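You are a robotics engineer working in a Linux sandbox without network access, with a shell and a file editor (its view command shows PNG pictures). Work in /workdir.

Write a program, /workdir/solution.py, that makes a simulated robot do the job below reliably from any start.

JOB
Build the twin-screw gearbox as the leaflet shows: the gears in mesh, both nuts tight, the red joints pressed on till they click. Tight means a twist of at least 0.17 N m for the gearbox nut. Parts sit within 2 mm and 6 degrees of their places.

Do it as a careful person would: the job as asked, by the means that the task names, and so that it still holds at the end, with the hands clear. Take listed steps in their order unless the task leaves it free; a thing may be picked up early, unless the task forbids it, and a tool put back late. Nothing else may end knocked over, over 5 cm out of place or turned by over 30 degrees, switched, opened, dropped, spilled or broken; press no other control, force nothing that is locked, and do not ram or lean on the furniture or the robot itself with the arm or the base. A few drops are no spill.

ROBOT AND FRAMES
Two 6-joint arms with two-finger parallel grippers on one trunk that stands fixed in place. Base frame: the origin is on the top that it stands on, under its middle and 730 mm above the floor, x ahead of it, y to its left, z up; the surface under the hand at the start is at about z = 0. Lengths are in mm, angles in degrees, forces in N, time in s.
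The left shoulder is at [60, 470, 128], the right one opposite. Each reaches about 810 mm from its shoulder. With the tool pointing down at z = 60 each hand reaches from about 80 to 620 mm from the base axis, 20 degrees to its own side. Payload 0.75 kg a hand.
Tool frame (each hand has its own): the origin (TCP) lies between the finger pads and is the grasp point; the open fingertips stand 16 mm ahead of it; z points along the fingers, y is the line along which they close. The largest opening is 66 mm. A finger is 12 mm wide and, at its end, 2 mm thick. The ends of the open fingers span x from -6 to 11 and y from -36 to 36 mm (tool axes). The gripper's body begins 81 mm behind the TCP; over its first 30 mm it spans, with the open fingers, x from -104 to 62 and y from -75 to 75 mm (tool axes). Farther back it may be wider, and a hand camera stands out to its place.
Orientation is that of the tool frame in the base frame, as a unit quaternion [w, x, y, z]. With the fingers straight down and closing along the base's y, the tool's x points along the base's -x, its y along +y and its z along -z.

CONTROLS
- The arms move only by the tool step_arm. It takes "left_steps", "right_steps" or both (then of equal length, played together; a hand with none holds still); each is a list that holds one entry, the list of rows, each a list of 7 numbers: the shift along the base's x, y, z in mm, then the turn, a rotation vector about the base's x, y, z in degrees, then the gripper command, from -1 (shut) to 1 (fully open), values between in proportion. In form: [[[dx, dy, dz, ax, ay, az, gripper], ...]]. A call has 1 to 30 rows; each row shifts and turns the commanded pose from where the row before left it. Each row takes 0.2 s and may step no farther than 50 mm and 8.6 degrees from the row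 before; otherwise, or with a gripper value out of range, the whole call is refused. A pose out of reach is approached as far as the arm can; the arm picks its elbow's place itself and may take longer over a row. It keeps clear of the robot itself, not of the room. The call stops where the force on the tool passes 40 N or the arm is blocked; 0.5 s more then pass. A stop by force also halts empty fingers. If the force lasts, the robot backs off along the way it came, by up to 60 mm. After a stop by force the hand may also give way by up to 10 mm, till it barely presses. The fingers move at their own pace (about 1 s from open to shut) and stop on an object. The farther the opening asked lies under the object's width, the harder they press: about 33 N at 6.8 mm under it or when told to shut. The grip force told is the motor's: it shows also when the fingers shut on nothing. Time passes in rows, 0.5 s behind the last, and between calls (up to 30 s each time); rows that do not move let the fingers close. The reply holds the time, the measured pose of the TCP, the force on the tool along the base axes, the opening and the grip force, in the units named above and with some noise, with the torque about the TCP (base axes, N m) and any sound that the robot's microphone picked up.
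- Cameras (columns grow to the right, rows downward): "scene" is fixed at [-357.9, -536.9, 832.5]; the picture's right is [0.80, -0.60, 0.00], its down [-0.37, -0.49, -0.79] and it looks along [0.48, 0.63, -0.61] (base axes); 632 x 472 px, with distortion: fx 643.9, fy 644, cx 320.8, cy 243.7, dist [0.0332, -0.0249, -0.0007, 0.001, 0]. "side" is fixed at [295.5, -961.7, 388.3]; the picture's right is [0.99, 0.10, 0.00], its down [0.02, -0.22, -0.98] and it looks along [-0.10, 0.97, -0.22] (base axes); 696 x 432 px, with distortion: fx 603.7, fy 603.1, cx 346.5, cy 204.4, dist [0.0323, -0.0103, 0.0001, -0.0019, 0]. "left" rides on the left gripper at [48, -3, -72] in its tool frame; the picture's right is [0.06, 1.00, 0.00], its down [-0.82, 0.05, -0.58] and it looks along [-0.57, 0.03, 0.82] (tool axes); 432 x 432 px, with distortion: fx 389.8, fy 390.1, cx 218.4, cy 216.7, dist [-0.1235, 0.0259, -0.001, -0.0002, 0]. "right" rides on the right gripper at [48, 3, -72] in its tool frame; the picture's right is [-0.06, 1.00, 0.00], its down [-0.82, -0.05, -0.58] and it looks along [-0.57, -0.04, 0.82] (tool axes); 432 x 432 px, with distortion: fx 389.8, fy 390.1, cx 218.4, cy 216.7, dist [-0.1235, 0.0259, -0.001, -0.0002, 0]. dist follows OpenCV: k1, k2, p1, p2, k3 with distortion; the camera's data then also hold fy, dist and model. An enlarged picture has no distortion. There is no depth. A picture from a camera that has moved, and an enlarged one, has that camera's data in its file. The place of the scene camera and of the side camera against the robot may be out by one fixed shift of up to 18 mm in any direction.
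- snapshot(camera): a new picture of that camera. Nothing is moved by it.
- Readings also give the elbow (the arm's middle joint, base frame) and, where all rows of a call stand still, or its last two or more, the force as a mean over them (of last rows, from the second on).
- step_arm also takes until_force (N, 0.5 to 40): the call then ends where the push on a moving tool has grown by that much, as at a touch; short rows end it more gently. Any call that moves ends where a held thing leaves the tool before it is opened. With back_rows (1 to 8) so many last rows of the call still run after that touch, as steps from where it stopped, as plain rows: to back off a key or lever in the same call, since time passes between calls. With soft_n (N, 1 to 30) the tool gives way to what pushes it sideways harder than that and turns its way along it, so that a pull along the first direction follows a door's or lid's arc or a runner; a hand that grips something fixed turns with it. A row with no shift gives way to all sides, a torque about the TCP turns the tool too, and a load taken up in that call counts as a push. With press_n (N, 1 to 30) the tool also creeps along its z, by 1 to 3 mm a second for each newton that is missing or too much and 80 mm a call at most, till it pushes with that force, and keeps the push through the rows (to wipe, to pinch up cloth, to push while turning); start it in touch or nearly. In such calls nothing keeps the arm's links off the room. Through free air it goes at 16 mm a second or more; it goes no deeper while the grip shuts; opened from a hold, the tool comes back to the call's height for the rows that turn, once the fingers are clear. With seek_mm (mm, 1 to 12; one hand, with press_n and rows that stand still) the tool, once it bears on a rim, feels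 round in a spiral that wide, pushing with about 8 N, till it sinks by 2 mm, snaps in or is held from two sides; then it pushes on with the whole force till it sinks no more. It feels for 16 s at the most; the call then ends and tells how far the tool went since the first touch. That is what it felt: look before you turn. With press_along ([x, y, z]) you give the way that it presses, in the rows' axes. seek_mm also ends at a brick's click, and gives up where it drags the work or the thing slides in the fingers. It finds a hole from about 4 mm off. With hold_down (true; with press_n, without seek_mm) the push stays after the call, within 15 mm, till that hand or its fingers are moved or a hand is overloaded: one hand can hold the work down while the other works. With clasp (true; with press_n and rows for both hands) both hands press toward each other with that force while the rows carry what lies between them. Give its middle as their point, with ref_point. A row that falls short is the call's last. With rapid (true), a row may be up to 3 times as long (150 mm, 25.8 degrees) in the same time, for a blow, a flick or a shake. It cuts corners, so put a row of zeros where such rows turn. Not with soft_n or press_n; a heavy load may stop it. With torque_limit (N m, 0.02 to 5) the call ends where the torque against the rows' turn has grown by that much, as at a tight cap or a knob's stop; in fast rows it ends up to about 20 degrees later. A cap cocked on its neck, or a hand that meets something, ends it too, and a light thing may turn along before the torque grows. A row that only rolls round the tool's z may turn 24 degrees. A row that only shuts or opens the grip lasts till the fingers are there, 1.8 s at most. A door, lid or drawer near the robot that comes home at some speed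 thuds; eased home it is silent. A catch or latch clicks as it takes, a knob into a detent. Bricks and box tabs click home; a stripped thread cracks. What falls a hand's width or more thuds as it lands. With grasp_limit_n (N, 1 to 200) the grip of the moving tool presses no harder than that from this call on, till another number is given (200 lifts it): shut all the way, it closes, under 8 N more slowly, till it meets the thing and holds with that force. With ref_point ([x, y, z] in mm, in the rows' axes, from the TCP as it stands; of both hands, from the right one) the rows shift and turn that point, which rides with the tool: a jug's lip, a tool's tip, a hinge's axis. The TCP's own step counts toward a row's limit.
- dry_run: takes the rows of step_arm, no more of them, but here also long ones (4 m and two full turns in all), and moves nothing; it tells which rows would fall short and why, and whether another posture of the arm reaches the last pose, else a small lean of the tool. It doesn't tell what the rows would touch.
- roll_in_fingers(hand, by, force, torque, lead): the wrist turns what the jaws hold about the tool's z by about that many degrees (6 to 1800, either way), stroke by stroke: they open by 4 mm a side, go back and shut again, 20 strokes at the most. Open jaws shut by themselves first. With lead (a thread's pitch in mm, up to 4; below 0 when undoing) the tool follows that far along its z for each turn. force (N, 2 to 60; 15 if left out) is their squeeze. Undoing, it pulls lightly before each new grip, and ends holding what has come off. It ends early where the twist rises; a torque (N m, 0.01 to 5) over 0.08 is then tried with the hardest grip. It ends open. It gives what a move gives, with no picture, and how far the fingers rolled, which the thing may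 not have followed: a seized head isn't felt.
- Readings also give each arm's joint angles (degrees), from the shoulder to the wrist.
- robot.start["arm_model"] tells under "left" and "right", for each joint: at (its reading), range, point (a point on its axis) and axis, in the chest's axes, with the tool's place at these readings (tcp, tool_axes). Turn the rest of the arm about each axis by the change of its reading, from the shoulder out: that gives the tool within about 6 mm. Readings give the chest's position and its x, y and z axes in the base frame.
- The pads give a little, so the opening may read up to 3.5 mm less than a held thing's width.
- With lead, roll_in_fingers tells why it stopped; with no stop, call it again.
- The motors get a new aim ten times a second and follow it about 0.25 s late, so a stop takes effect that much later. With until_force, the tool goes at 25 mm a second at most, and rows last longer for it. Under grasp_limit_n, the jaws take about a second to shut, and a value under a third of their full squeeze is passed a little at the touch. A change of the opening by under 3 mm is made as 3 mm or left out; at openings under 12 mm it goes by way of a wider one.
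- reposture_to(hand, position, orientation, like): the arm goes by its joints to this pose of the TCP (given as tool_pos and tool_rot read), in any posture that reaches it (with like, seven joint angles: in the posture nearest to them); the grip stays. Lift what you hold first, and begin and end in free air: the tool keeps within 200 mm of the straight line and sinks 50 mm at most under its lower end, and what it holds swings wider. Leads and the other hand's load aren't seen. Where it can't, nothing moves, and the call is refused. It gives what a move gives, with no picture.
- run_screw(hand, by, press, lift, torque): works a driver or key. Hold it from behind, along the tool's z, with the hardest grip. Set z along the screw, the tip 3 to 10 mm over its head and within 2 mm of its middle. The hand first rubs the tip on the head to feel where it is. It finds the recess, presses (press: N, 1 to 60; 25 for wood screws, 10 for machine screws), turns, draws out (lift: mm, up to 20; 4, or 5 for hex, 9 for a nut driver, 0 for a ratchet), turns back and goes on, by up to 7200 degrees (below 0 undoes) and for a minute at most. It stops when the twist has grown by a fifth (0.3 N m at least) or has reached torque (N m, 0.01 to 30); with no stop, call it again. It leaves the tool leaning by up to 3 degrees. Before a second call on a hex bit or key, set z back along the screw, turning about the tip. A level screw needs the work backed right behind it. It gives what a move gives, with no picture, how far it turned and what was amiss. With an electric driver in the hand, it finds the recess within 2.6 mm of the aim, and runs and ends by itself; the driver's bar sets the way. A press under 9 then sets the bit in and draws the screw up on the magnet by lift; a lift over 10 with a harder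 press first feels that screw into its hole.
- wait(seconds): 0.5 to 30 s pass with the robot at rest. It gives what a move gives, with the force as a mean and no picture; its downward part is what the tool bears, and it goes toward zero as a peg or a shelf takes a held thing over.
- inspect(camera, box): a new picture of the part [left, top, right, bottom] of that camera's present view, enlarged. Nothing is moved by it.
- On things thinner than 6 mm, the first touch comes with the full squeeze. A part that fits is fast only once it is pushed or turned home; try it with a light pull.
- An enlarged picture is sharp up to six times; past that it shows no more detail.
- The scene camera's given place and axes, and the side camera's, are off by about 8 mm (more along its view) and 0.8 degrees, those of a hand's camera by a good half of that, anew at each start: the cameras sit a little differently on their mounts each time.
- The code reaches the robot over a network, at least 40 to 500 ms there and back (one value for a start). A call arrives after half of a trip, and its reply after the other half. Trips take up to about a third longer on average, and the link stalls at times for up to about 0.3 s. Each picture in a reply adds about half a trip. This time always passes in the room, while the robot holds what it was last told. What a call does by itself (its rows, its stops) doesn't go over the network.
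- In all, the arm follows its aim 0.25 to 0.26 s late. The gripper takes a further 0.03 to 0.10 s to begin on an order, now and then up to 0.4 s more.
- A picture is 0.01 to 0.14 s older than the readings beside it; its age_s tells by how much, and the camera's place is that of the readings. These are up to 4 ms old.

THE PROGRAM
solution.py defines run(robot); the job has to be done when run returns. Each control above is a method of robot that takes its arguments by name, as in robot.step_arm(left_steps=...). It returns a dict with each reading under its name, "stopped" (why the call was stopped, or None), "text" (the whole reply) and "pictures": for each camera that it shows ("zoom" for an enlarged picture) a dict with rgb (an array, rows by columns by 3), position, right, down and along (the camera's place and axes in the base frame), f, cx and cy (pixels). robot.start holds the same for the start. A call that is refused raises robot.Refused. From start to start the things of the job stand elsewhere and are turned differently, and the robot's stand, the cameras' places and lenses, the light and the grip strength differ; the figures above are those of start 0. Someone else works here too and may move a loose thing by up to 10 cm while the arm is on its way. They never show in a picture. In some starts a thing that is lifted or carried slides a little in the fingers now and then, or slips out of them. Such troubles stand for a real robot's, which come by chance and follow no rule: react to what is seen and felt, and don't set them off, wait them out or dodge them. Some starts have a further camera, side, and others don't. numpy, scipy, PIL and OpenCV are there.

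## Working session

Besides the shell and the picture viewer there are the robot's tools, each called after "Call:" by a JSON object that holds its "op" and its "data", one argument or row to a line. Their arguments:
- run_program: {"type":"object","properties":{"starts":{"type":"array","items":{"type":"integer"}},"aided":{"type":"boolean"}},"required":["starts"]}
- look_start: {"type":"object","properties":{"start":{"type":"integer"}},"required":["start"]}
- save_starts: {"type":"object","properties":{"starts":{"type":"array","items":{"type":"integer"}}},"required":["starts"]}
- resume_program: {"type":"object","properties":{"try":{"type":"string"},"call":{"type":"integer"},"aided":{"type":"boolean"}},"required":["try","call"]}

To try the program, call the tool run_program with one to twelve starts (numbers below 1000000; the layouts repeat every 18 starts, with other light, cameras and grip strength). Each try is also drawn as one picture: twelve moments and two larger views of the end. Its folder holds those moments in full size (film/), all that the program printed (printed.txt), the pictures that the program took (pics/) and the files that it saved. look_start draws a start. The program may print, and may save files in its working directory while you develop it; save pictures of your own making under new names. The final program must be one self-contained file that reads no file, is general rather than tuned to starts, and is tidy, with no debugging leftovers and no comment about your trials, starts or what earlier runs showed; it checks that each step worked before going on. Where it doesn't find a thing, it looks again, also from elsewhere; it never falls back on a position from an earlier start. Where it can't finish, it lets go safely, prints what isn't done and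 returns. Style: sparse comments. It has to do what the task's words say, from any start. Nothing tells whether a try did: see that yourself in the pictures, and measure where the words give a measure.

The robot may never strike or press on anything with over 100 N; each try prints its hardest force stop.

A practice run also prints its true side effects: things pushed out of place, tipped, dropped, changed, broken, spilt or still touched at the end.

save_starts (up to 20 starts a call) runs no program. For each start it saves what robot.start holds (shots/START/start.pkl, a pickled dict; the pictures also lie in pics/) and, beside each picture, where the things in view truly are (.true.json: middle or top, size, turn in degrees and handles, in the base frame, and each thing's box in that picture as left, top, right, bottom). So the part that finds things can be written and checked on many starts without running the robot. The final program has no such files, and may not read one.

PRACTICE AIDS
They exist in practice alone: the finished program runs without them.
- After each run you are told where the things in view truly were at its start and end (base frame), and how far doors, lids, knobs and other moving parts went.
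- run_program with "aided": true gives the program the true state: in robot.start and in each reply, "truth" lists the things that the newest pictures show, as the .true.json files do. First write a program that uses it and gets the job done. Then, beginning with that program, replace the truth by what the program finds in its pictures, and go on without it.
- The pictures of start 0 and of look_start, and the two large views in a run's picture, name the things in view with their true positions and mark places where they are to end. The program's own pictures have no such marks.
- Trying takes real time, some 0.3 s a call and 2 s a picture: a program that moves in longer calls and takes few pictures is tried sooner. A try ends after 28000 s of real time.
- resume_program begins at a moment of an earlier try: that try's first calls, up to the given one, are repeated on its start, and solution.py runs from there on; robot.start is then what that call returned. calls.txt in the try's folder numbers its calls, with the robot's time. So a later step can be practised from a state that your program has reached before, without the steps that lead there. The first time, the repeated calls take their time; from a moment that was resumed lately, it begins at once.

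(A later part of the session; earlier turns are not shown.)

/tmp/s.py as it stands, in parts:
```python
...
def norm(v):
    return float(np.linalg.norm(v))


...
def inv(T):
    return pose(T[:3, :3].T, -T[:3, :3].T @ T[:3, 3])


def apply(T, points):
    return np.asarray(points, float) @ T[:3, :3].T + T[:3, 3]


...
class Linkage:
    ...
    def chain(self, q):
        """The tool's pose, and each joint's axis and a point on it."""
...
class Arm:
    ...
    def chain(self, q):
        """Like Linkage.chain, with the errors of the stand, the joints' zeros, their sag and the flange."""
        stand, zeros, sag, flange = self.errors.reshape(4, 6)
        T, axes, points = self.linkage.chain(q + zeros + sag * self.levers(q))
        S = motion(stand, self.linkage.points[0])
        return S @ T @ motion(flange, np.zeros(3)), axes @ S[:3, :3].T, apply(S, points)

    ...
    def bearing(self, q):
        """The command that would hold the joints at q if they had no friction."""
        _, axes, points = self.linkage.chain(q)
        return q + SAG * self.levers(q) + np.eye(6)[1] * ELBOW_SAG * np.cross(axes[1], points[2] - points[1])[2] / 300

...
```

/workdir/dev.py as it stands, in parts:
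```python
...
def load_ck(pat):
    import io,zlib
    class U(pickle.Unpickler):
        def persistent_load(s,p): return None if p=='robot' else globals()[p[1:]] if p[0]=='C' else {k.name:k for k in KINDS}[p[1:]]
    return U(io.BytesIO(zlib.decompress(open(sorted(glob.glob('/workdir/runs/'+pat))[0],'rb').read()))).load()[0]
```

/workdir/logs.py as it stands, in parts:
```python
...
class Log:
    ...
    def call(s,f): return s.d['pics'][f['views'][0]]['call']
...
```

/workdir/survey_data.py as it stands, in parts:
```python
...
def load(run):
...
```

```bash
cd /workdir; sed -n 186,240p runs/023_start7/say.txt | cut -c1-150; python3 - <<'E'
from logs import *
L=Log('023_start7');B=load_ck('023_start7/ck_09.5*');print(B.scene.base)
for m in L.moves:
    if 354<=m['call']<=400:
        a=B.left if m['arm']=='left' else B.right
        print(m['call'],m['who'][:24].ljust(24),'q0',m['q0'].round(1),'c0-b',m['c0']-a.bearing(m['q0']),'dc',m['commands'][-1]-m['c0'],'dq',m['q']-m['q0'],m['force'],a.chain(m['q'])[0][:3,3].round(1))
E
```

```text
[295]  down [ 0.96 -0.56 -0.29 -0.04 -0.49  0.11] [-0.1 -1.2  8.6]
[301] nut [211.4  -30.59   0.  ] [-0.  0.  1.] right direct 1.01 0.0 lean 0.0 [ 70.31  28.25  86.04   0.76  67.14 -89.66]
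[304]  pick 0.69 [ 0.67  0.13 -0.03 -0.01 -0.33 -0.16]
[307]  at [ 0.09 -0.09 -0.9   0.1  -0.28  0.2 ]
[310]  hold [-1.06  0.04 -1.74  0.01  0.22  0.6 ] 23.0
[310]  insert 1.04 [ 57.17  36.92  49.24   0.82  94.95 -30.8 ]
[313]   hold [ 0.09 -0.   -0.09  0.01  0.12  0.  ]
[313]   base 0.59 798 [ 0.61  0.24  0.9  -0.11  0.22  0.01]
[315]   hold [-0.   -0.02  0.03  0.05 -0.01  0.07]
[315]   base 0.55 334 [ 0.09  0.22 -1.16  0.11  0.1   0.05]
[319]   line [ 0.37  0.07  0.48  0.1   0.05 -0.01]
[320]   gate 12.2 [-0.79  0.24  9.78  0.18 -0.04  0.  ] [ 7.2 11.8  3. ]
[321]   seek [-0.89  0.98  6.25  0.73 -0.62  1.  ] [-14.8 -20.5  12. ] None
[322]   hold [ 0.28  0.04 -0.99 -0.15  1.01 -7.9 ]
[322]   base 0.6 268 [ 0.94 -0.95 -0.06  0.06 -0.02  0.02]
[322]   seen [-0.54 -0.23  7.01 -0.37 -0.37  8.88]
[326]   base 0.57 422 [-0.44 -0.42  0.27  0.35 -0.11 -0.11]
[326]   measured 6.1 0.77 [-0.49  0.21  6.76 -0.65 -0.12 -8.54]
[329]   base 0.59 982 [ 0.6   0.01 -0.38  0.23  0.39  0.01]
[329]   measured 6.1 0.8 [-0.62  0.24  7.06 -0.34 -0.39  3.14]
[334]   grip [-0.15  0.67 -0.41  0.01 -0.17  0.05] 23.0 30.8
[336]   rolled 5.24 154.88 [-0.47  1.18  4.64] [-6.2 -8.3  3.5] 0.03 23.0
[343]   grip [-0.69  0.12 -1.58 -0.17  0.01  0.2 ] 23.0 31.1
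[345]   rolled 4.38 154.44 [-0.71  0.45  3.25] [-5.5 -7.5 -8.5] 0.03 23.0
[352]   grip [-0.48  0.42  0.42 -0.18 -0.35  0.11] 23.0 30.4
[354]   rolled 3.52 154.08 [-0.83  0.87  4.2 ] [-6.6 -7.8 -8.2] 0.09 23.0
[365]   grip [-0.12  0.58  3.58  0.04 -0.28 -0.12] 23.2 30.7
[367]   rolled 2.66 154.97 [-0.64  1.07  6.3 ] [ -7.4 -11.1   0.5] 0.04 23.2
[374]   grip [-0.26  0.46  0.19  0.24  0.25 -0.12] 23.5 31.0
[376]   rolled 1.8 154.88 [-0.31  0.68  1.34] [3.1 6.9 5.2] 0.07 23.5
[379]    ! step_arm stopped in row 23 (right hand): the force on the tool passed its limit at 46 N (the readings are from after the stop); the command
[379] FAILED the right arm was stopped: stopped in row 23 (right hand): the force on the tool passed its limit at 46 N (the readings are from after th
[384]   base 0.61 913 [-0.48  0.   -0.22 -0.16 -0.57 -0.03]
[384]   measured 6.1 0.76 [ 0.67  0.21  2.56 -0.    0.4   5.5 ]
[387]   base 0.61 909 [-0.48 -0.06 -0.3  -0.17 -0.57 -0.05]
[387]   measured 6.1 0.74 [ 0.65  0.22  2.52 -0.    0.3   5.48]
[391]   grip [ 0.28  0.03 -1.15  0.16  0.01  0.09] 23.2 30.0
[393]   rolled 1.16 155.01 [ 0.49  0.02 -0.22] [-3.  -8.3  0. ] -0.0 23.2
[400]    ! step_arm stopped in row 3 (right hand): the force on the tool passed its limit at 51 N (the readings are from after the stop); the commande
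[400] FAILED the right arm was stopped: stopped in row 3 (right hand): the force on the tool passed its limit at 51 N (the readings are from after the
[405]   base 0.68 878 [-0.28  0.34  0.55 -0.61 -0.35 -0.03]
[405]   measured 6.1 0.79 [ 0.32 -0.39  0.96  0.48  0.02 -0.92]
[408]   base 0.68 897 [-0.37  0.5   0.7  -0.58 -0.35 -0.01]
[408]   measured 6.1 0.76 [ 0.32 -0.37  0.84  0.43  0.02 -0.88]
[413]   grip [ 1.12 -0.12 -1.39 -0.03 -0.15 -0.03] 23.0 30.8
[414]   rolled 0.12 -76.74 [ 0.77 -1.01 -1.59] [-1.4 -5.2  5.1] 0.03 23.0
[415]   rolled -0.1 1.49 [-0.38 -0.68 -1.98] [0.6 1.2 7.9] 0.05 23.0
[416]   rolled -0.31 79.54 [-0.39  0.37 -2.45] [0.8 2.4 8. ] 0.02 23.0
[417]   rolled -0.52 154.33 [ 0.55  0.33 -2.62] [-3.5 -6.7 -0.8] 0.12 23.0
[422]   grip [ 0.7  -0.15 -1.81  0.35 -0.63 -0.  ] 23.0 30.8
[423]    ! step_arm stopped in row 4 (right hand): the torque grew by the amount asked; the commanded pose is now the measured one {}
[423]   rolled -0.54 -148.23 [ 0.71 -0.27 -1.8 ] [1.1 0.9 0.9] -0.01 23.0
[426]   yaw [176.0]
[433]   grip [ 0.28 -0.25 -2.07 -0.07 -0.05 -0.1 ] 23.2 30.9
[434]    ! step_arm stopped in row 3 (right hand): the torque grew by the amount asked; the commanded pose is now the measured one {}
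[[  1.     0.01   0.   340.65]
 [ -0.01   1.     0.    55.84]
 [  0.     0.     1.     0.  ]
 [  0.     0.     0.     1.  ]]
354 roll<run_down            q0 [  57.3   37.5   52.1    0.8   91.9 -155.3] c0-b [-0.3  -0.62 -0.19  0.22  0.04 -0.16] dc [ -0.    -0.01   0.19  -0.    -0.17 310.29] dq [ -0.04  -0.31   0.65   0.24  -0.62 309.37] [-6.6 -7.8 -8.2] [339.3 -28.7 134.8]
355 relax<release<run_down   q0 [ 57.2  37.2  52.8   1.1  91.3 154.1] c0-b [-0.26 -0.32 -0.66 -0.02  0.49  0.76] dc [ 0.26  0.32  0.66  0.02 -0.49 -0.76] dq [ 0.02  0.11 -0.18 -0.08  0.21  0.19] [4.4 7.  2.2] [339.3 -28.8 134.7]
358 follow<grip<run_down     q0 [ 57.3  37.2  52.7   0.9  91.1 154.2] c0-b [-0.08 -0.05  0.09  0.17  0.15 -0.08] dc [   0.      0.      0.     -0.07   -0.04 -309.2 ] dq [  -0.11   -0.1     0.11    0.02    0.38 -309.16] [-5.1 -7.2 -4.1] [338.4 -29.4 135.2]
359 follow<move_to<grip      q0 [  57.2   37.1   52.8    0.9   91.5 -155. ] c0-b [-0.08 -0.05  0.09  0.1   0.11 -0.12] dc [-0.21  1.01 -0.7   0.3   0.05 -0.16] dq [-0.05  0.09 -0.17  0.18 -0.24 -0.05] [-4.4 -7.7 -0.5] [339.  -28.1 135.2]
360 follow<move_to<grip      q0 [  57.1   37.2   52.6    1.1   91.3 -155. ] c0-b [-0.13  0.6  -0.3   0.1   0.11 -0.12] dc [-0.12  0.27 -0.14  0.12  0.29 -0.12] dq [-0.09  0.1  -0.05  0.08 -0.12 -0.09] [-1.9 -2.7  0.2] [339.8 -27.9 134.6]
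361 follow<move_to<grip      q0 [  57.    37.3   52.6    1.2   91.2 -155.1] c0-b [-0.13  0.6  -0.3   0.1   0.11 -0.12] dc [-0.02  0.18 -0.09  0.04  0.41 -0.02] dq [-0.18  0.64 -0.46  0.33  0.75 -0.67] [ -7.3 -10.8  -2.3] [339.8 -29.  131.2]
362 follow<move_to<grip      q0 [  56.9   37.9   52.1    1.5   91.9 -155.8] c0-b [-0.13  0.6  -0.3   0.1   0.11 -0.12] dc [ 0.42 -1.66  0.98 -0.49 -0.57  0.89] dq [ 0.1  -0.1   0.39 -0.3  -0.49  0.59] [ 8.9 13.5  2.1] [340.1 -28.7 130. ]
363 follow<move_to<grip      q0 [  57.    37.8   52.5    1.2   91.4 -155.2] c0-b [ 0.13 -0.6   0.3  -0.1  -0.11  0.12] dc [ 0.06 -0.36 -0.01  0.01  0.37  0.06] dq [ 0.13 -0.63  0.53  0.03 -0.23  0.13] [ 7.  10.5 -0.3] [338.3 -28.9 133. ]
364 follow<move_to<grip      q0 [  57.1   37.2   53.     1.3   91.2 -155.1] c0-b [ 0.13 -0.6   0.3  -0.1   0.11  0.12] dc [-0.34  1.46 -1.15 -0.02  0.38 -0.31] dq [-0.01  0.07 -0.84 -0.24  0.67  0.11] [ -6.4 -10.2  -2.6] [339.4 -29.  136.7]
367 roll<run_down            q0 [  57.2   37.4   51.8    1.    92.1 -154.9] c0-b [-0.2   0.48  0.11 -0.1  -0.18 -0.19] dc [ -0.    -0.01   0.18  -0.    -0.17 309.9 ] dq [  0.13   0.02   0.11  -0.12  -0.09 309.88] [ -7.4 -11.1   0.5] [339.5 -28.4 136.9]
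368 relax<release<run_down   q0 [ 57.3  37.4  51.9   0.9  92.1 155. ] c0-b [-0.33  0.44  0.18  0.02 -0.26 -0.17] dc [ 0.33 -0.44 -0.18 -0.02  0.26  0.17] dq [ 0.05  0.05 -0.1  -0.11  0.07  0.37] [-4.  -8.2 -4.7] [339.5 -28.3 136.9]
371 follow<grip<run_down     q0 [ 57.3  37.5  51.4   0.7  92.6 155.3] c0-b [-0.03 -0.05  0.45  0.18 -0.57 -0.35] dc [   0.      0.     -0.15   -0.08    0.46 -310.09] dq [  -0.01   -0.01   -0.35    0.21    0.37 -309.96] [0.3 0.4 0.6] [337.9 -28.3 140.7]
372 follow<move_to<grip      q0 [  57.3   37.5   51.1    0.9   93.  -154.6] c0-b [-0.03 -0.05  0.3   0.1  -0.11 -0.12] dc [-0.38 -0.01  1.56  0.31 -1.6  -0.27] dq [-0.25 -0.03  0.55 -0.04 -1.25 -0.38] [1.7 1.2 2.2] [341.3 -27.5 138.1]
373 follow<move_to<grip      q0 [  57.1   37.4   51.6    0.9   91.7 -155. ] c0-b [-0.13 -0.05  0.3   0.1  -0.11 -0.12] dc [-0.03  0.02  1.01  0.35 -0.34  0.34] dq [ 0.01  0.02  0.8   0.37 -0.23  0.26] [1.6 2.5 3. ] [339.1 -28.3 133.7]
376 roll<run_down            q0 [  56.9   37.5   52.5    1.6   91.5 -154.9] c0-b [-0.   -0.05  0.25 -0.22 -0.09  0.24] dc [ -0.    -0.01   0.18  -0.    -0.17 309.88] dq [  0.45  -0.51   1.18  -1.02  -1.13 309.76] [3.1 6.9 5.2] [339.6 -28.8 132. ]
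377 relax<release<run_down   q0 [ 57.4  37.   53.7   0.6  90.4 154.9] c0-b [-0.45  0.45 -0.75  0.81  0.87  0.36] dc [ 0.45 -0.45  0.75 -0.81 -0.87 -0.36] dq [ 0.15 -0.03  0.07 -0.36 -0.06  0.22] [3.  4.1 6.7] [339.5 -28.8 131.9]
379 follow<grip<run_down     q0 [ 57.5  37.2  53.5   0.2  90.4 154.9] c0-b [-0.14 -0.2   0.15  0.33 -0.04  0.02] dc [   0.01    0.      0.     -0.23    0.   -310.  ] dq [  -2.78   -0.83    2.78   -1.05   -6.91 -138.52] [-1.  -2.1 -2. ] [372.8 -31.3 124.8]
380 relax<recover<persist    q0 [54.7 36.3 56.3 -0.8 83.5 16.3] c0-b [0.   1.2  0.56 0.   0.01 0.  ] dc [ 0.   -1.2  -0.56 -0.   -0.01  0.  ] dq [ 0.07  0.04 -0.14 -0.33  0.05  0.2 ] [-0.2 -0.1 -3.5] [373.4 -31.3 125.2]
381 follow<move_to<recover   q0 [54.8 36.4 56.2 -1.1 83.5 16.5] c0-b [-0.07 -0.04  0.14  0.33 -0.05 -0.2 ] dc [  0.03   2.04 -14.44  -0.23  12.74  -0.35] dq [ -0.04   1.22 -16.02   0.14  13.58  -0.7 ] [ -8.4 -11.4  -5.3] [374.3 -30.5 197.8]
382 follow<travel<go         q0 [54.8 37.6 40.1 -1.  97.1 15.8] c0-b [-0.07  0.6  -0.3   0.1   0.11 -0.12] dc [  2.69  -1.26   8.31   1.77  -1.37 -69.96] dq [  2.48  -0.23   8.02   1.8   -1.84 -69.66] [ 8.1 11.1  2.1] [339.9 -25.8 157.1]
385 follow<travel<go         q0 [ 57.2  37.2  48.4   0.7  95.2 -54. ] c0-b [ 0.22 -0.49  0.07  0.16  0.02  0.03] dc [ 0.01  1.36 -0.91 -0.04  0.89 -0.3 ] dq [ 0.19  0.24 -0.64 -0.04  0.99 -0.  ] [ -6.9 -10.5  -4.2] [338.5 -26.9 158. ]
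388 follow<grip<run_down     q0 [ 57.3  37.5  47.8   0.6  96.2 -54.1] c0-b [ 0.2   0.58 -0.32  0.15  0.09  0.05] dc [  -0.07   -0.      0.02   -0.05   -0.   -101.03] dq [   0.21    0.21    0.07   -0.19   -0.35 -101.15] [-0.6  1.1 -0.2] [338.3 -27.9 155.4]
389 follow<move_to<grip      q0 [  57.5   37.7   47.8    0.5   95.8 -155.3] c0-b [ 0.13  0.58 -0.3   0.1   0.09 -0.12] dc [ 0.07 -1.82  6.22 -0.45 -5.22  0.35] dq [-0.05 -0.7   5.8  -0.33 -5.12  0.05] [ 9.  12.8  1.9] [338.8 -29.7 131.5]
390 follow<move_to<grip      q0 [  57.4   37.    53.6    0.1   90.7 -155.2] c0-b [ 0.13 -0.6   0.3  -0.1  -0.11  0.12] dc [ 0.11  1.25 -0.78  0.28  0.33  0.06] dq [ 0.05 -0.01  0.01  0.09 -0.08 -0.09] [-0.8 -0.8  0.1] [338.3 -29.1 131.6]
393 roll<run_down            q0 [  57.5   37.    53.7    0.3   90.5 -155.3] c0-b [ 0.13  0.63 -0.36  0.01  0.21  0.12] dc [ -0.    -0.01   0.57  -0.    -0.55 310.32] dq [  0.02  -0.26   0.66  -0.1   -0.62 310.34] [-3.  -8.3  0. ] [339.2 -29.5 130.5]
394 relax<release<run_down   q0 [ 57.5  36.7  54.4   0.2  89.9 155. ] c0-b [ 0.1   0.88 -0.45  0.12  0.27  0.1 ] dc [-0.1  -0.88  0.45 -0.12 -0.27 -0.1 ] dq [-0.05  0.07 -0.13  0.14  0.13  0.11] [5.1 7.9 4. ] [339.2 -29.5 130.5]
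397 follow<grip<run_down     q0 [ 57.5  36.8  55.    0.1  89.2 155.2] c0-b [ 0.01 -0.07 -0.62  0.11  0.66 -0.15] dc [   0.      0.      0.32   -0.01   -0.55 -310.13] dq [  -2.25   -0.19   -0.06   -0.64   -1.57 -307.  ] [  6.5   2.9 -12. ] [360.7 -37.3 128.6]
398 follow<move_to<grip      q0 [  55.3   36.6   54.9   -0.5   87.7 -151.8] c0-b [ 0.01 -0.07 -0.3   0.1   0.11 -0.12] dc [ 2.41  1.13 -1.29  0.77  2.97  2.5 ] dq [-0.03  0.79 -1.43  0.1   1.79  2.65] [16.6  6.6 -9.8] [359.9 -38.2 128.7]
399 follow<move_to<grip      q0 [  55.2   37.4   53.5   -0.4   89.5 -149.2] c0-b [ 0.13  0.6  -0.3   0.1   0.11  0.12] dc [ 2.32 -1.52  0.74  0.66  1.17 -0.63] dq [ 0.1  -0.05 -0.18 -0.16  0.39  1.4 ] [ 30.7  15.8 -17.6] [359.2 -38.6 130.1]
400 follow<move_to<grip      q0 [  55.3   37.3   53.3   -0.6   89.9 -147.8] c0-b [ 0.13 -0.6   0.3   0.1   0.11 -0.12] dc [ 2.22 -0.28  0.32  0.83  0.77 -1.79] dq [ 2.72  0.22 -0.59  0.5   2.16 -0.35] [1.3 6.6 0.9] [334.  -28.2 131.3]
```

```bash
cd /workdir; python3 - <<'E'
from logs import *
for run in ['023_start7','023_start12','023_start1','023_start3','023_start8']:
  L=Log(run)
  for ck in sorted(glob.glob(f'runs/{run}/ck_*.5_*'))[:2]:
    B=load_ck(ck[5:]);c0=int(ck.split('_')[-1][:-4]);side=-1 if '09.5' in ck else 1
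    fs=[f for f in L.fits if 'sight_base<measure' in f['who'] and L.call(f)>c0]
    print(ck,[a.errors[18:].round(1) for a in B.arms])
    out=[]
    for i,m in enumerate(L.moves):
        if c0<m['call']<c0+170 and m['who'].startswith('follow<grip<run_down'):
            a=B.left if m['arm']=='left' else B.right
            base=[f for f in fs if L.call(f)<m['call']][-1]['bodies'][0][1];N=apply(base,(0,side*84,120))
            P=np.array([apply(inv(a.chain(np.r_[m['q0'][:5],r])[0]),N) for r in np.linspace(-155,155,30)])
            ax=a.chain(m['q0']);d=np.cross(ax[1][5],N-ax[2][5])
            out.append('%s%d off %.1f maxy %.1f z %.0f moved %.1f'%(m['arm'][0],m['call'],norm(d),abs(P[:,1]).max(),P[0,2],norm((a.chain(np.r_[m['q'][:5],0])[0]-a.chain(np.r_[m['q0'][:5],0])[0])[:3,3])))
    print('\n'.join(out))
E
```

```text
runs/023_start7/ck_09.5_326.pkl [array([-0.6,  0.1,  0. ,  0.2, -0. ,  0.1]), array([-1.3,  0.1,  0.1, -0. ,  0.2,  0.1])]
r330 off 1.6 maxy 1.9 z 38 moved 5.8
r340 off 1.0 maxy 1.2 z 13 moved 1.7
r349 off 1.9 maxy 2.1 z 14 moved 2.7
r358 off 1.9 maxy 2.1 z 15 moved 2.0
r371 off 0.9 maxy 1.1 z 19 moved 2.0
r379 off 1.2 maxy 1.5 z 11 moved 33.2
r388 off 0.9 maxy 1.1 z 38 moved 2.8
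r397 off 0.6 maxy 0.9 z 7 moved 23.8
r409 off 2.0 maxy 2.2 z 38 moved 4.2
r421 off 0.3 maxy 0.6 z 8 moved 1.0
runs/023_start7/ck_09.5_384.pkl [array([-0.6,  0.1,  0. ,  0.2, -0. ,  0.1]), array([-1.3,  0.1,  0.1, -0. ,  0.2,  0.1])]
r388 off 0.9 maxy 1.1 z 38 moved 2.8
r397 off 0.6 maxy 0.9 z 7 moved 23.8
r409 off 2.0 maxy 2.2 z 38 moved 4.2
r421 off 0.3 maxy 0.6 z 8 moved 1.0
l513 off 167.6 maxy 167.2 z 39 moved 4.1
l522 off 167.0 maxy 166.6 z 16 moved 2.5
l533 off 166.7 maxy 166.3 z 16 moved 2.4
l543 off 168.0 maxy 167.6 z 13 moved 0.8
l551 off 167.1 maxy 166.8 z 12 moved 1.5
runs/023_start12/ck_09.5_328.pkl [array([-0.5, -0.2, -0.4, -0.2, -0.1,  0. ]), array([-0.5,  0.2, -0.3, -0.1, -0. , -0. ])]
r332 off 0.7 maxy 1.0 z 47 moved 1.8
r345 off 1.0 maxy 1.2 z 16 moved 1.7
r356 off 0.6 maxy 0.8 z 15 moved 1.0
r364 off 1.2 maxy 1.4 z 16 moved 0.2
r375 off 0.5 maxy 0.6 z 15 moved 3.2
r388 off 1.3 maxy 1.5 z 10 moved 0.4
r397 off 1.7 maxy 1.9 z 12 moved 1.4
r410 off 0.5 maxy 0.6 z 11 moved 3.0
runs/023_start12/ck_10.5_514.pkl [array([-0.5, -0.2, -0.4, -0.2, -0.1,  0. ]), array([-0.5,  0.2, -0.3, -0.1, -0. , -0. ])]
l519 off 1.7 maxy 1.8 z 40 moved 5.9
l530 off 0.2 maxy 0.4 z 15 moved 1.6
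l539 off 1.1 maxy 1.3 z 16 moved 1.5
l547 off 0.5 maxy 0.7 z 14 moved 1.2
l555 off 0.5 maxy 0.7 z 13 moved 1.2
l564 off 1.0 maxy 1.2 z 13 moved 1.3
l574 off 1.1 maxy 1.3 z 12 moved 2.6
l585 off 0.9 maxy 1.1 z 11 moved 3.4
runs/023_start1/ck_09.5_373.pkl [array([-0.8, -0.3, -0.2, -0. ,  0.3, -0. ]), array([-1.2, -0.5,  0.2, -0.1, -0. ,  0. ])]
l377 off 2.0 maxy 2.2 z 34 moved 1.0
l386 off 0.4 maxy 0.7 z 15 moved 3.5
l395 off 0.6 maxy 0.9 z 15 moved 1.3
l404 off 0.1 maxy 0.4 z 15 moved 1.1
l413 off 0.6 maxy 0.9 z 13 moved 1.7
l422 off 0.7 maxy 0.9 z 11 moved 1.0
l433 off 0.4 maxy 0.7 z 12 moved 0.9
l442 off 0.8 maxy 1.1 z 13 moved 1.8
runs/023_start1/ck_10.5_556.pkl [array([-0.8, -0.3, -0.2, -0. ,  0.3, -0. ]), array([-1.2, -0.5,  0.2, -0.1, -0. ,  0. ])]
l561 off 1.1 maxy 1.3 z 37 moved 2.7
l572 off 1.4 maxy 1.6 z 16 moved 1.6
l580 off 1.2 maxy 1.4 z 14 moved 1.2
l592 off 0.8 maxy 1.1 z 14 moved 1.3
l603 off 1.0 maxy 1.3 z 14 moved 2.1
l616 off 1.8 maxy 2.1 z 9 moved 2.0
l627 off 1.0 maxy 1.2 z 11 moved 2.2
l638 off 3.0 maxy 3.2 z 11 moved 1.7
runs/023_start3/ck_09.5_318.pkl [array([-0.7, -0.1, -0.2, -0.1, -0. , -0. ]), array([-0.5, -0.2, -0.2, -0. ,  0.2,  0. ])]
l322 off 2.0 maxy 2.0 z 41 moved 2.7
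l331 off 1.2 maxy 1.2 z 16 moved 3.5
l340 off 0.9 maxy 1.0 z 18 moved 4.3
l350 off 1.4 maxy 1.5 z 15 moved 4.1
l358 off 1.1 maxy 1.2 z 13 moved 3.4
l371 off 2.0 maxy 2.0 z 12 moved 4.3
l384 off 0.5 maxy 0.5 z 13 moved 3.7
l399 off 1.0 maxy 1.1 z 13 moved 0.7
runs/023_start3/ck_10.5_513.pkl [array([-0.7, -0.1, -0.2, -0.1, -0. , -0. ]), array([-0.5, -0.2, -0.2, -0. ,  0.2,  0. ])]
l518 off 0.8 maxy 0.8 z 37 moved 2.6
l527 off 0.8 maxy 0.9 z 13 moved 1.4
l535 off 1.1 maxy 1.2 z 14 moved 0.8
l543 off 0.8 maxy 0.8 z 14 moved 0.7
l550 off 1.3 maxy 1.3 z 14 moved 1.3
l558 off 0.4 maxy 0.4 z 12 moved 0.6
l565 off 1.1 maxy 1.2 z 13 moved 2.5
l577 off 0.5 maxy 0.6 z 11 moved 0.9
runs/023_start8/ck_09.5_319.pkl [array([-0.6, -0.2, -0.4,  0.1,  0.1,  0. ]), array([-0.6, -0.4, -0.2,  0. , -0. ,  0. ])]
l323 off 1.8 maxy 2.0 z 40 moved 1.7
l336 off 1.5 maxy 1.7 z 16 moved 4.4
l344 off 0.5 maxy 0.6 z 16 moved 2.1
l354 off 1.9 maxy 2.1 z 14 moved 1.7
l362 off 1.0 maxy 1.2 z 13 moved 0.9
l372 off 2.2 maxy 2.4 z 13 moved 2.2
l384 off 0.8 maxy 0.9 z 12 moved 2.1
l395 off 1.2 maxy 1.4 z 12 moved 3.9
l484 off 167.6 maxy 167.7 z 37 moved 2.3
runs/023_start8/ck_10.5_479.pkl [array([-0.6, -0.2, -0.4,  0.1,  0.1,  0. ]), array([-0.6, -0.4, -0.2,  0. , -0. ,  0. ])]
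l484 off 0.8 maxy 1.0 z 37 moved 2.3
l493 off 0.9 maxy 1.1 z 14 moved 0.9
l502 off 0.1 maxy 0.3 z 17 moved 3.0
l513 off 0.4 maxy 0.5 z 13 moved 0.9
l520 off 1.9 maxy 2.1 z 14 moved 0.9
l529 off 1.1 maxy 1.3 z 12 moved 1.1
l537 off 0.4 maxy 0.6 z 10 moved 1.8
l546 off 0.9 maxy 1.0 z 11 moved 1.5
l596 off 5.4 maxy 5.6 z 10 moved 0.9
l645 off 4.6 maxy 4.7 z 12 moved 0.4
```

```bash
cd /workdir; python3 - <<'E'
import pickle
d=pickle.load(open('runs/023_start7/log.pkl','rb'))
for c,n,k,t in d['texts']:
    if 375<=c<=380 or 393<=c<=398:
        keep=[l.replace('right_','') for l in t.split('\n') if not l.startswith(('left','chest','right_elbow','right_tool_rot','right joints'))]
        print(c,n,k,' | '.join(keep))
E
ls runs/023_start7/film; python3 logs.py 023_start7 384 408 4 0.7
```

```text
375 step_arm {'torque_limit': 0.15} clock: 781.4 | tool_pos: [340.2, -27.9, 129.2] | contact_force: [3.6, 7.3, 10.4] | ft_torque: [-0.4, 0.22, 0.03] | gripper_width: 23.5 | finger_force: 30.7 | joint angles: [57.3, 35.4, 0.0, 56.4, 1.0, 87.9, 51.6]
376 step_arm {'torque_limit': 0.15} clock: 785.7 | tool_pos: [341.0, -27.3, 129.0] | contact_force: [3.1, 6.9, 5.2] | mean force: [0.53, 1.05, 3.14] | ft_torque: [-0.26, -0.12, 0.07] | gripper_width: 23.5 | finger_force: 30.4 | joint angles: [57.4, 37.0, 0.0, 53.6, 0.6, 90.4, 155.0]
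377 step_arm {} clock: 787.2 | tool_pos: [340.9, -27.3, 128.9] | contact_force: [3.0, 4.1, 6.7] | mean force: [2.67, 3.7, 5.69] | ft_torque: [-0.06, 0.36, -0.05] | gripper_width: 23.5 | finger_force: 30.9 | joint angles: [57.5, 37.0, 0.0, 53.7, 0.2, 90.4, 155.1]
378 step_arm {} clock: 788.4 | tool_pos: [341.1, -26.9, 127.9] | contact_force: [2.7, 4.6, 3.2] | mean force: [3.05, 4.31, 3.78] | ft_torque: [-0.13, 0.15, -0.02] | gripper_width: 36.6 | finger_force: 0.1 | joint angles: [57.5, 37.0, 0.0, 53.9, 0.2, 90.2, 154.9]
379 step_arm {} clock: 793.6 | tool_pos: [373.2, -31.5, 121.4] | contact_force: [-1.0, -2.1, -2.0] | ft_torque: [0.17, -0.04, 0.0] | gripper_width: 36.1 | finger_force: 0.5 | joint angles: [54.8, 36.3, 0.0, 56.3, -0.9, 83.5, 16.4] | stops so far: 1, the hardest at 46 N | stopped in row 23 (right hand): the force on the tool passed its limit at 46 N (the readings are from after the stop); the commanded pose is now the measured one
380 step_arm {} clock: 795.1 | tool_pos: [373.8, -31.5, 121.8] | contact_force: [-0.2, -0.1, -3.5] | mean force: [0.1, 0.5, -3.93] | ft_torque: [0.07, 0.06, -0.01] | gripper_width: 36.1 | finger_force: 0.0 | joint angles: [54.8, 36.3, 0.0, 56.2, -1.0, 83.5, 16.5] | stops so far: 1, the hardest at 46 N
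393 step_arm {'torque_limit': 0.15} clock: 825.4 | tool_pos: [340.6, -28.0, 127.5] | contact_force: [-3.0, -8.3, 0.0] | mean force: [-3.42, -6.66, 0.15] | ft_torque: [0.21, 0.01, 0.0] | gripper_width: 23.2 | finger_force: 31.2 | joint angles: [57.5, 36.8, 0.0, 54.2, 0.2, 90.1, 155.0] | stops so far: 1, the hardest at 46 N
394 step_arm {} clock: 826.9 | tool_pos: [340.6, -28.0, 127.5] | contact_force: [5.1, 7.9, 4.0] | mean force: [5.49, 8.85, 4.32] | ft_torque: [-0.32, -0.06, 0.07] | gripper_width: 23.2 | finger_force: 31.1 | joint angles: [57.5, 36.8, 0.0, 54.2, 0.3, 90.1, 155.1] | stops so far: 1, the hardest at 46 N
395 step_arm {} clock: 828.0 | tool_pos: [341.0, -28.2, 123.6] | contact_force: [6.9, 11.2, 2.3] | mean force: [6.73, 10.64, 2.66] | ft_torque: [-0.16, 0.15, -0.01] | gripper_width: 36.1 | finger_force: 0.0 | joint angles: [57.5, 36.7, 0.0, 55.1, 0.1, 89.2, 155.1] | stops so far: 1, the hardest at 46 N
396 step_arm {} clock: 834.8 | tool_pos: [340.3, -28.1, 125.5] | contact_force: [6.0, 8.4, 2.0] | ft_torque: [-0.2, 0.06, 0.02] | gripper_width: 36.1 | finger_force: 0.1 | joint angles: [57.5, 36.6, 0.0, 54.9, 0.2, 89.5, -51.1] | stops so far: 1, the hardest at 46 N
397 step_arm {} clock: 839.1 | tool_pos: [363.1, -36.2, 125.6] | contact_force: [6.5, 2.9, -12.0] | mean force: [7.91, 4.26, -12.04] | ft_torque: [0.03, -0.38, -0.51] | gripper_width: 38.0 | finger_force: 3.7 | joint angles: [55.3, 36.6, 0.0, 54.9, -0.5, 87.7, -151.8] | stops so far: 1, the hardest at 46 N
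398 step_arm {} clock: 841.0 | tool_pos: [362.4, -37.1, 125.8] | contact_force: [16.6, 6.6, -9.8] | mean force: [15.98, 6.16, -10.98] | ft_torque: [0.07, -0.38, -0.62] | gripper_width: 38.2 | finger_force: 3.9 | joint angles: [55.3, 37.4, 0.0, 53.6, -0.5, 89.4, -149.1] | stops so far: 1, the hardest at 46 N
00_0s.png
01_52s.png
02_98s.png
03_171s.png
04_282s.png
05_450s.png
06_633s.png
07_887s.png
08_1094s.png
09_1349s.png
10_1581s.png
11_1847s.png
```

View /workdir/runs/023_start7/film.png

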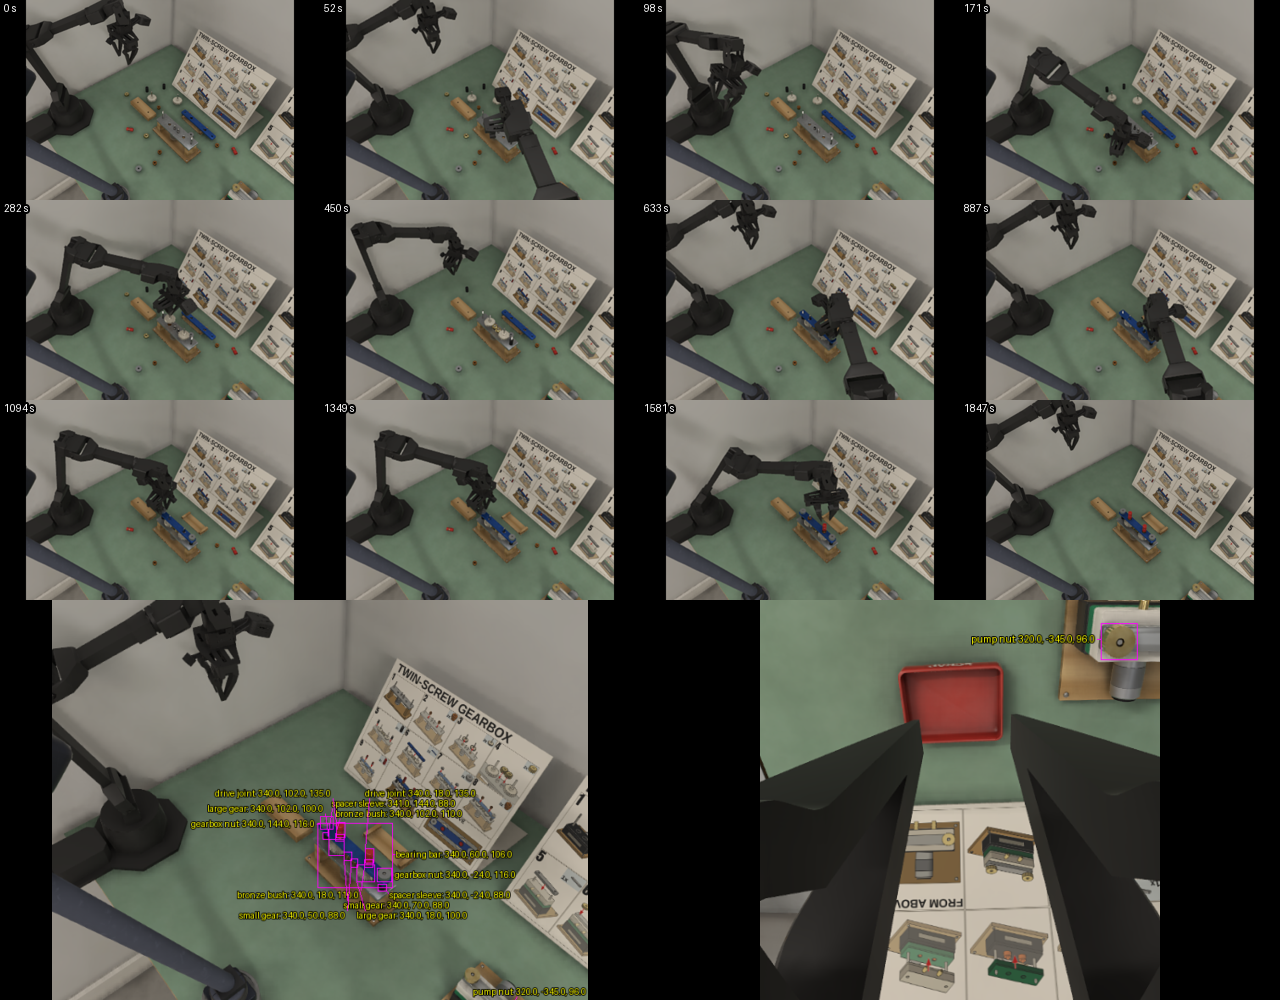

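```bash
cd /workdir; python3 - <<'E'
from logs import *
for run,c in [('023_start1',734),('023_start2',71),('023_start4',618),('023_start5',487)]:
    L=Log(run);B=load_ck(run+'/ck_00.0*')
    f=[f for f in L.fits if 'refit<pick' in f['who'] and L.call(f)<c][-1];print(run,f['bodies'][0][0],f['bodies'][0][1][:3,3],f['score'])
    for m in L.moves:
        if L.call(f)<m['call']<=c:
            a=B.left if m['arm']=='left' else B.right
            print(m['call'],m['arm'][0],'q0',m['q0'].round(0),'dc',(m['commands'][-1]-m['c0'])[:5],'dq',(m['q']-m['q0'])[:5],m['force'],a.chain(m['q'])[0][:3,3].round(1))
E
```

```text
023_start1 bush [ 178.36 -102.81    1.17] 0.8118627273853499
728 l q0 [80. 48. 50. -9. 77. 51.] dc [ 0.59  0.98 -2.13 -0.32  0.66] dq [ 0.71  0.58 -0.73 -0.76 -0.07] [-1.4 11.2  0.3] [ 178.2 -103.5   47.3]
729 l q0 [ 81.  49.  49. -10.  77.  51.] dc [-0.6   1.01  1.27  0.6  -1.73] dq [-0.31  1.74 -0.18  0.17 -0.85] [-2.  10.5  0.2] [ 180.8 -103.9   30.8]
730 l q0 [ 81.  50.  49. -10.  76.  52.] dc [-0.02 -1.56  1.52  0.18 -1.68] dq [-0.11  0.01  0.8   0.4  -1.53] [  1.6 -14.7  -0.1] [ 180.6 -105.7   26.6]
731 l q0 [ 81.  50.  49. -10.  75.  51.] dc [ 0.34 -0.37  0.72 -0.42 -0.16] dq [ 0.   -0.27  1.1  -0.03 -0.54] [  2.7 -17.1  -1.6] [ 180.2 -103.2   23.5]
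732 l q0 [ 81.  50.  51. -10.  74.  52.] dc [ 0.08 -0.11 -0.98 -0.19  0.6 ] dq [ 0.29 -0.08 -1.3  -0.47  0.79] [-0.3  1.9 -2.9] [ 179.5 -106.6   31.5]
733 l q0 [ 81.  50.  49. -10.  75.  52.] dc [-0.47 -0.02  1.52  0.48 -0.62] dq [-0.34 -0.06  1.21  0.18 -0.47] [  2.8 -13.   -0.6] [ 181.6 -102.5   25.5]
734 l q0 [ 80.  50.  50. -10.  75.  52.] dc [ 0.39  0.04 -0.9   0.1   0.29] dq [ 0.05  0.11 -1.48  0.21  0.7 ] [-0.3  5.3 -2.2] [ 181.1 -106.5   32.2]
023_start2 bush [254.41 -26.19   0.23] 0.7784016465719301
66 l q0 [ 70.  41.  62.  -2.  77. -45.] dc [-0.04  1.34  0.49  0.06 -1.48] dq [ 0.16  1.46  0.29 -0.16 -1.  ] [-2.2  7.   3.4] [251.4 -28.9  31.9]
67 l q0 [ 70.  43.  63.  -2.  76. -45.] dc [-0.36  0.19  0.96  0.29 -1.76] dq [-0.01  0.46 -0.02  0.25 -1.44] [ 0.  -3.   4.4] [252.2 -33.2  27.7]
68 l q0 [ 70.  43.  63.  -2.  75. -46.] dc [-0.1  -1.46  0.98 -0.36 -0.31] dq [ 0.01 -0.22  0.98  0.13 -1.25] [  5.8 -19.9   0.9] [251.7 -33.3  24.9]
69 l q0 [ 70.  43.  64.  -2.  74. -45.] dc [-0.11 -0.04  0.   -0.28  1.16] dq [ 0.07 -0.07  0.12 -0.09  0.09] [  4.9 -20.2  -7.4] [251.  -32.8  25. ]
70 l q0 [ 70.  43.  64.  -2.  74. -45.] dc [-0.18  0.03 -0.72 -0.2   0.84] dq [ 0.1   0.03 -0.23 -0.17  0.48] [  2.3 -14.7 -13.1] [250.5 -32.4  25.8]
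71 l q0 [ 70.  43.  64.  -2.  74. -45.] dc [-0.28 -0.    0.72 -0.02  0.36] dq [ 0.06 -0.04  0.07 -0.12 -0.01] [  5.8 -27.8  -9. ] [250.3 -32.2  25.8]
023_start4 bush [453.5  -88.18   0.7 ] 0.7017324645305743
613 r q0 [  44.   51.   44.   -0.   88. -108.] dc [-0.43  0.3   3.23  0.43 -2.71] dq [-0.22  0.16  2.63  0.44 -3.02] [0.6 0.4 1.9] [449.7 -85.9  34.4]
614 r q0 [  43.   51.   46.    0.   85. -109.] dc [ 0.03  0.73  0.27 -0.38 -0.68] dq [ 0.01  1.25 -0.06 -0.04 -0.26] [-11.6 -10.9  -0.7] [449.  -86.5  22.4]
615 r q0 [  43.   52.   46.    0.   85. -109.] dc [ 0.01 -1.71  0.33 -0.14 -0.42] dq [-0.08  0.02  0.06  0.03 -0.33] [ 2.7  2.7 -3. ] [450.1 -86.5  21.9]
616 r q0 [  43.   52.   46.    0.   85. -108.] dc [ 0.36 -0.52  0.28 -0.17 -0.09] dq [ 0.22 -0.14 -0.11 -0.37  0.42] [ 1.4  0.9 -4.4] [449.  -86.3  23.9]
617 r q0 [  44.   52.   46.   -0.   85. -108.] dc [-0.38 -0.38  0.39  0.4  -0.51] dq [-0.15 -0.82  0.44 -0.05 -0.86] [ 9.   9.2 -0.9] [452.  -85.8  29.8]
618 r q0 [  43.   51.   47.   -0.   84. -109.] dc [ 0.03  1.64 -0.65  0.25  0.57] dq [-0.02  0.01 -0.09  0.52  0.14] [-5.  -4.   0.1] [450.8 -84.7  30.2]
023_start5 nut [446.49 -48.12   0.42] 0.8217064379028648
482 r q0 [47. 46. 55.  4. 78. 22.] dc [-0.01  1.74  0.97 -0.63 -1.53] dq [ 0.05  0.26  0.51 -0.36 -1.02] [1.8 2.  3.6] [447.8 -46.6  33.6]
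483 r q0 [47. 46. 55.  4. 77. 22.] dc [-0.31  0.7   1.08 -0.04 -1.63] dq [-0.07  0.09  1.81 -0.2  -2.43] [-0.1  1.5  2.8] [448.8 -47.5  23.5]
484 r q0 [47. 46. 57.  3. 75. 22.] dc [ 0.    0.6  -1.31  0.37  1.01] dq [ 0.01  1.22 -1.59  0.01  1.61] [-6.7 -6.5  1.3] [448.5 -47.7  19.9]
485 r q0 [47. 47. 56.  3. 76. 22.] dc [-0.   -1.8   1.47  0.16 -1.03] dq [ 0.   -0.11  0.74  0.24 -0.92] [10.2 10.9 -0.1] [447.9 -47.2  17.1]
486 r q0 [47. 47. 56.  4. 75. 22.] dc [-0.   -0.5   0.12 -0.27  0.33] dq [ 0.01 -0.72  0.92  0.01 -0.19] [10.3 11.4 -1.5] [446.2 -48.8  19.3]
487 r q0 [47. 46. 57.  4. 75. 22.] dc [-0.02  1.41 -1.4  -0.08  0.3 ] dq [-0.02  0.07 -1.61 -0.19  0.67] [-7.  -9.4  0.4] [450.1 -45.7  26.9]
```

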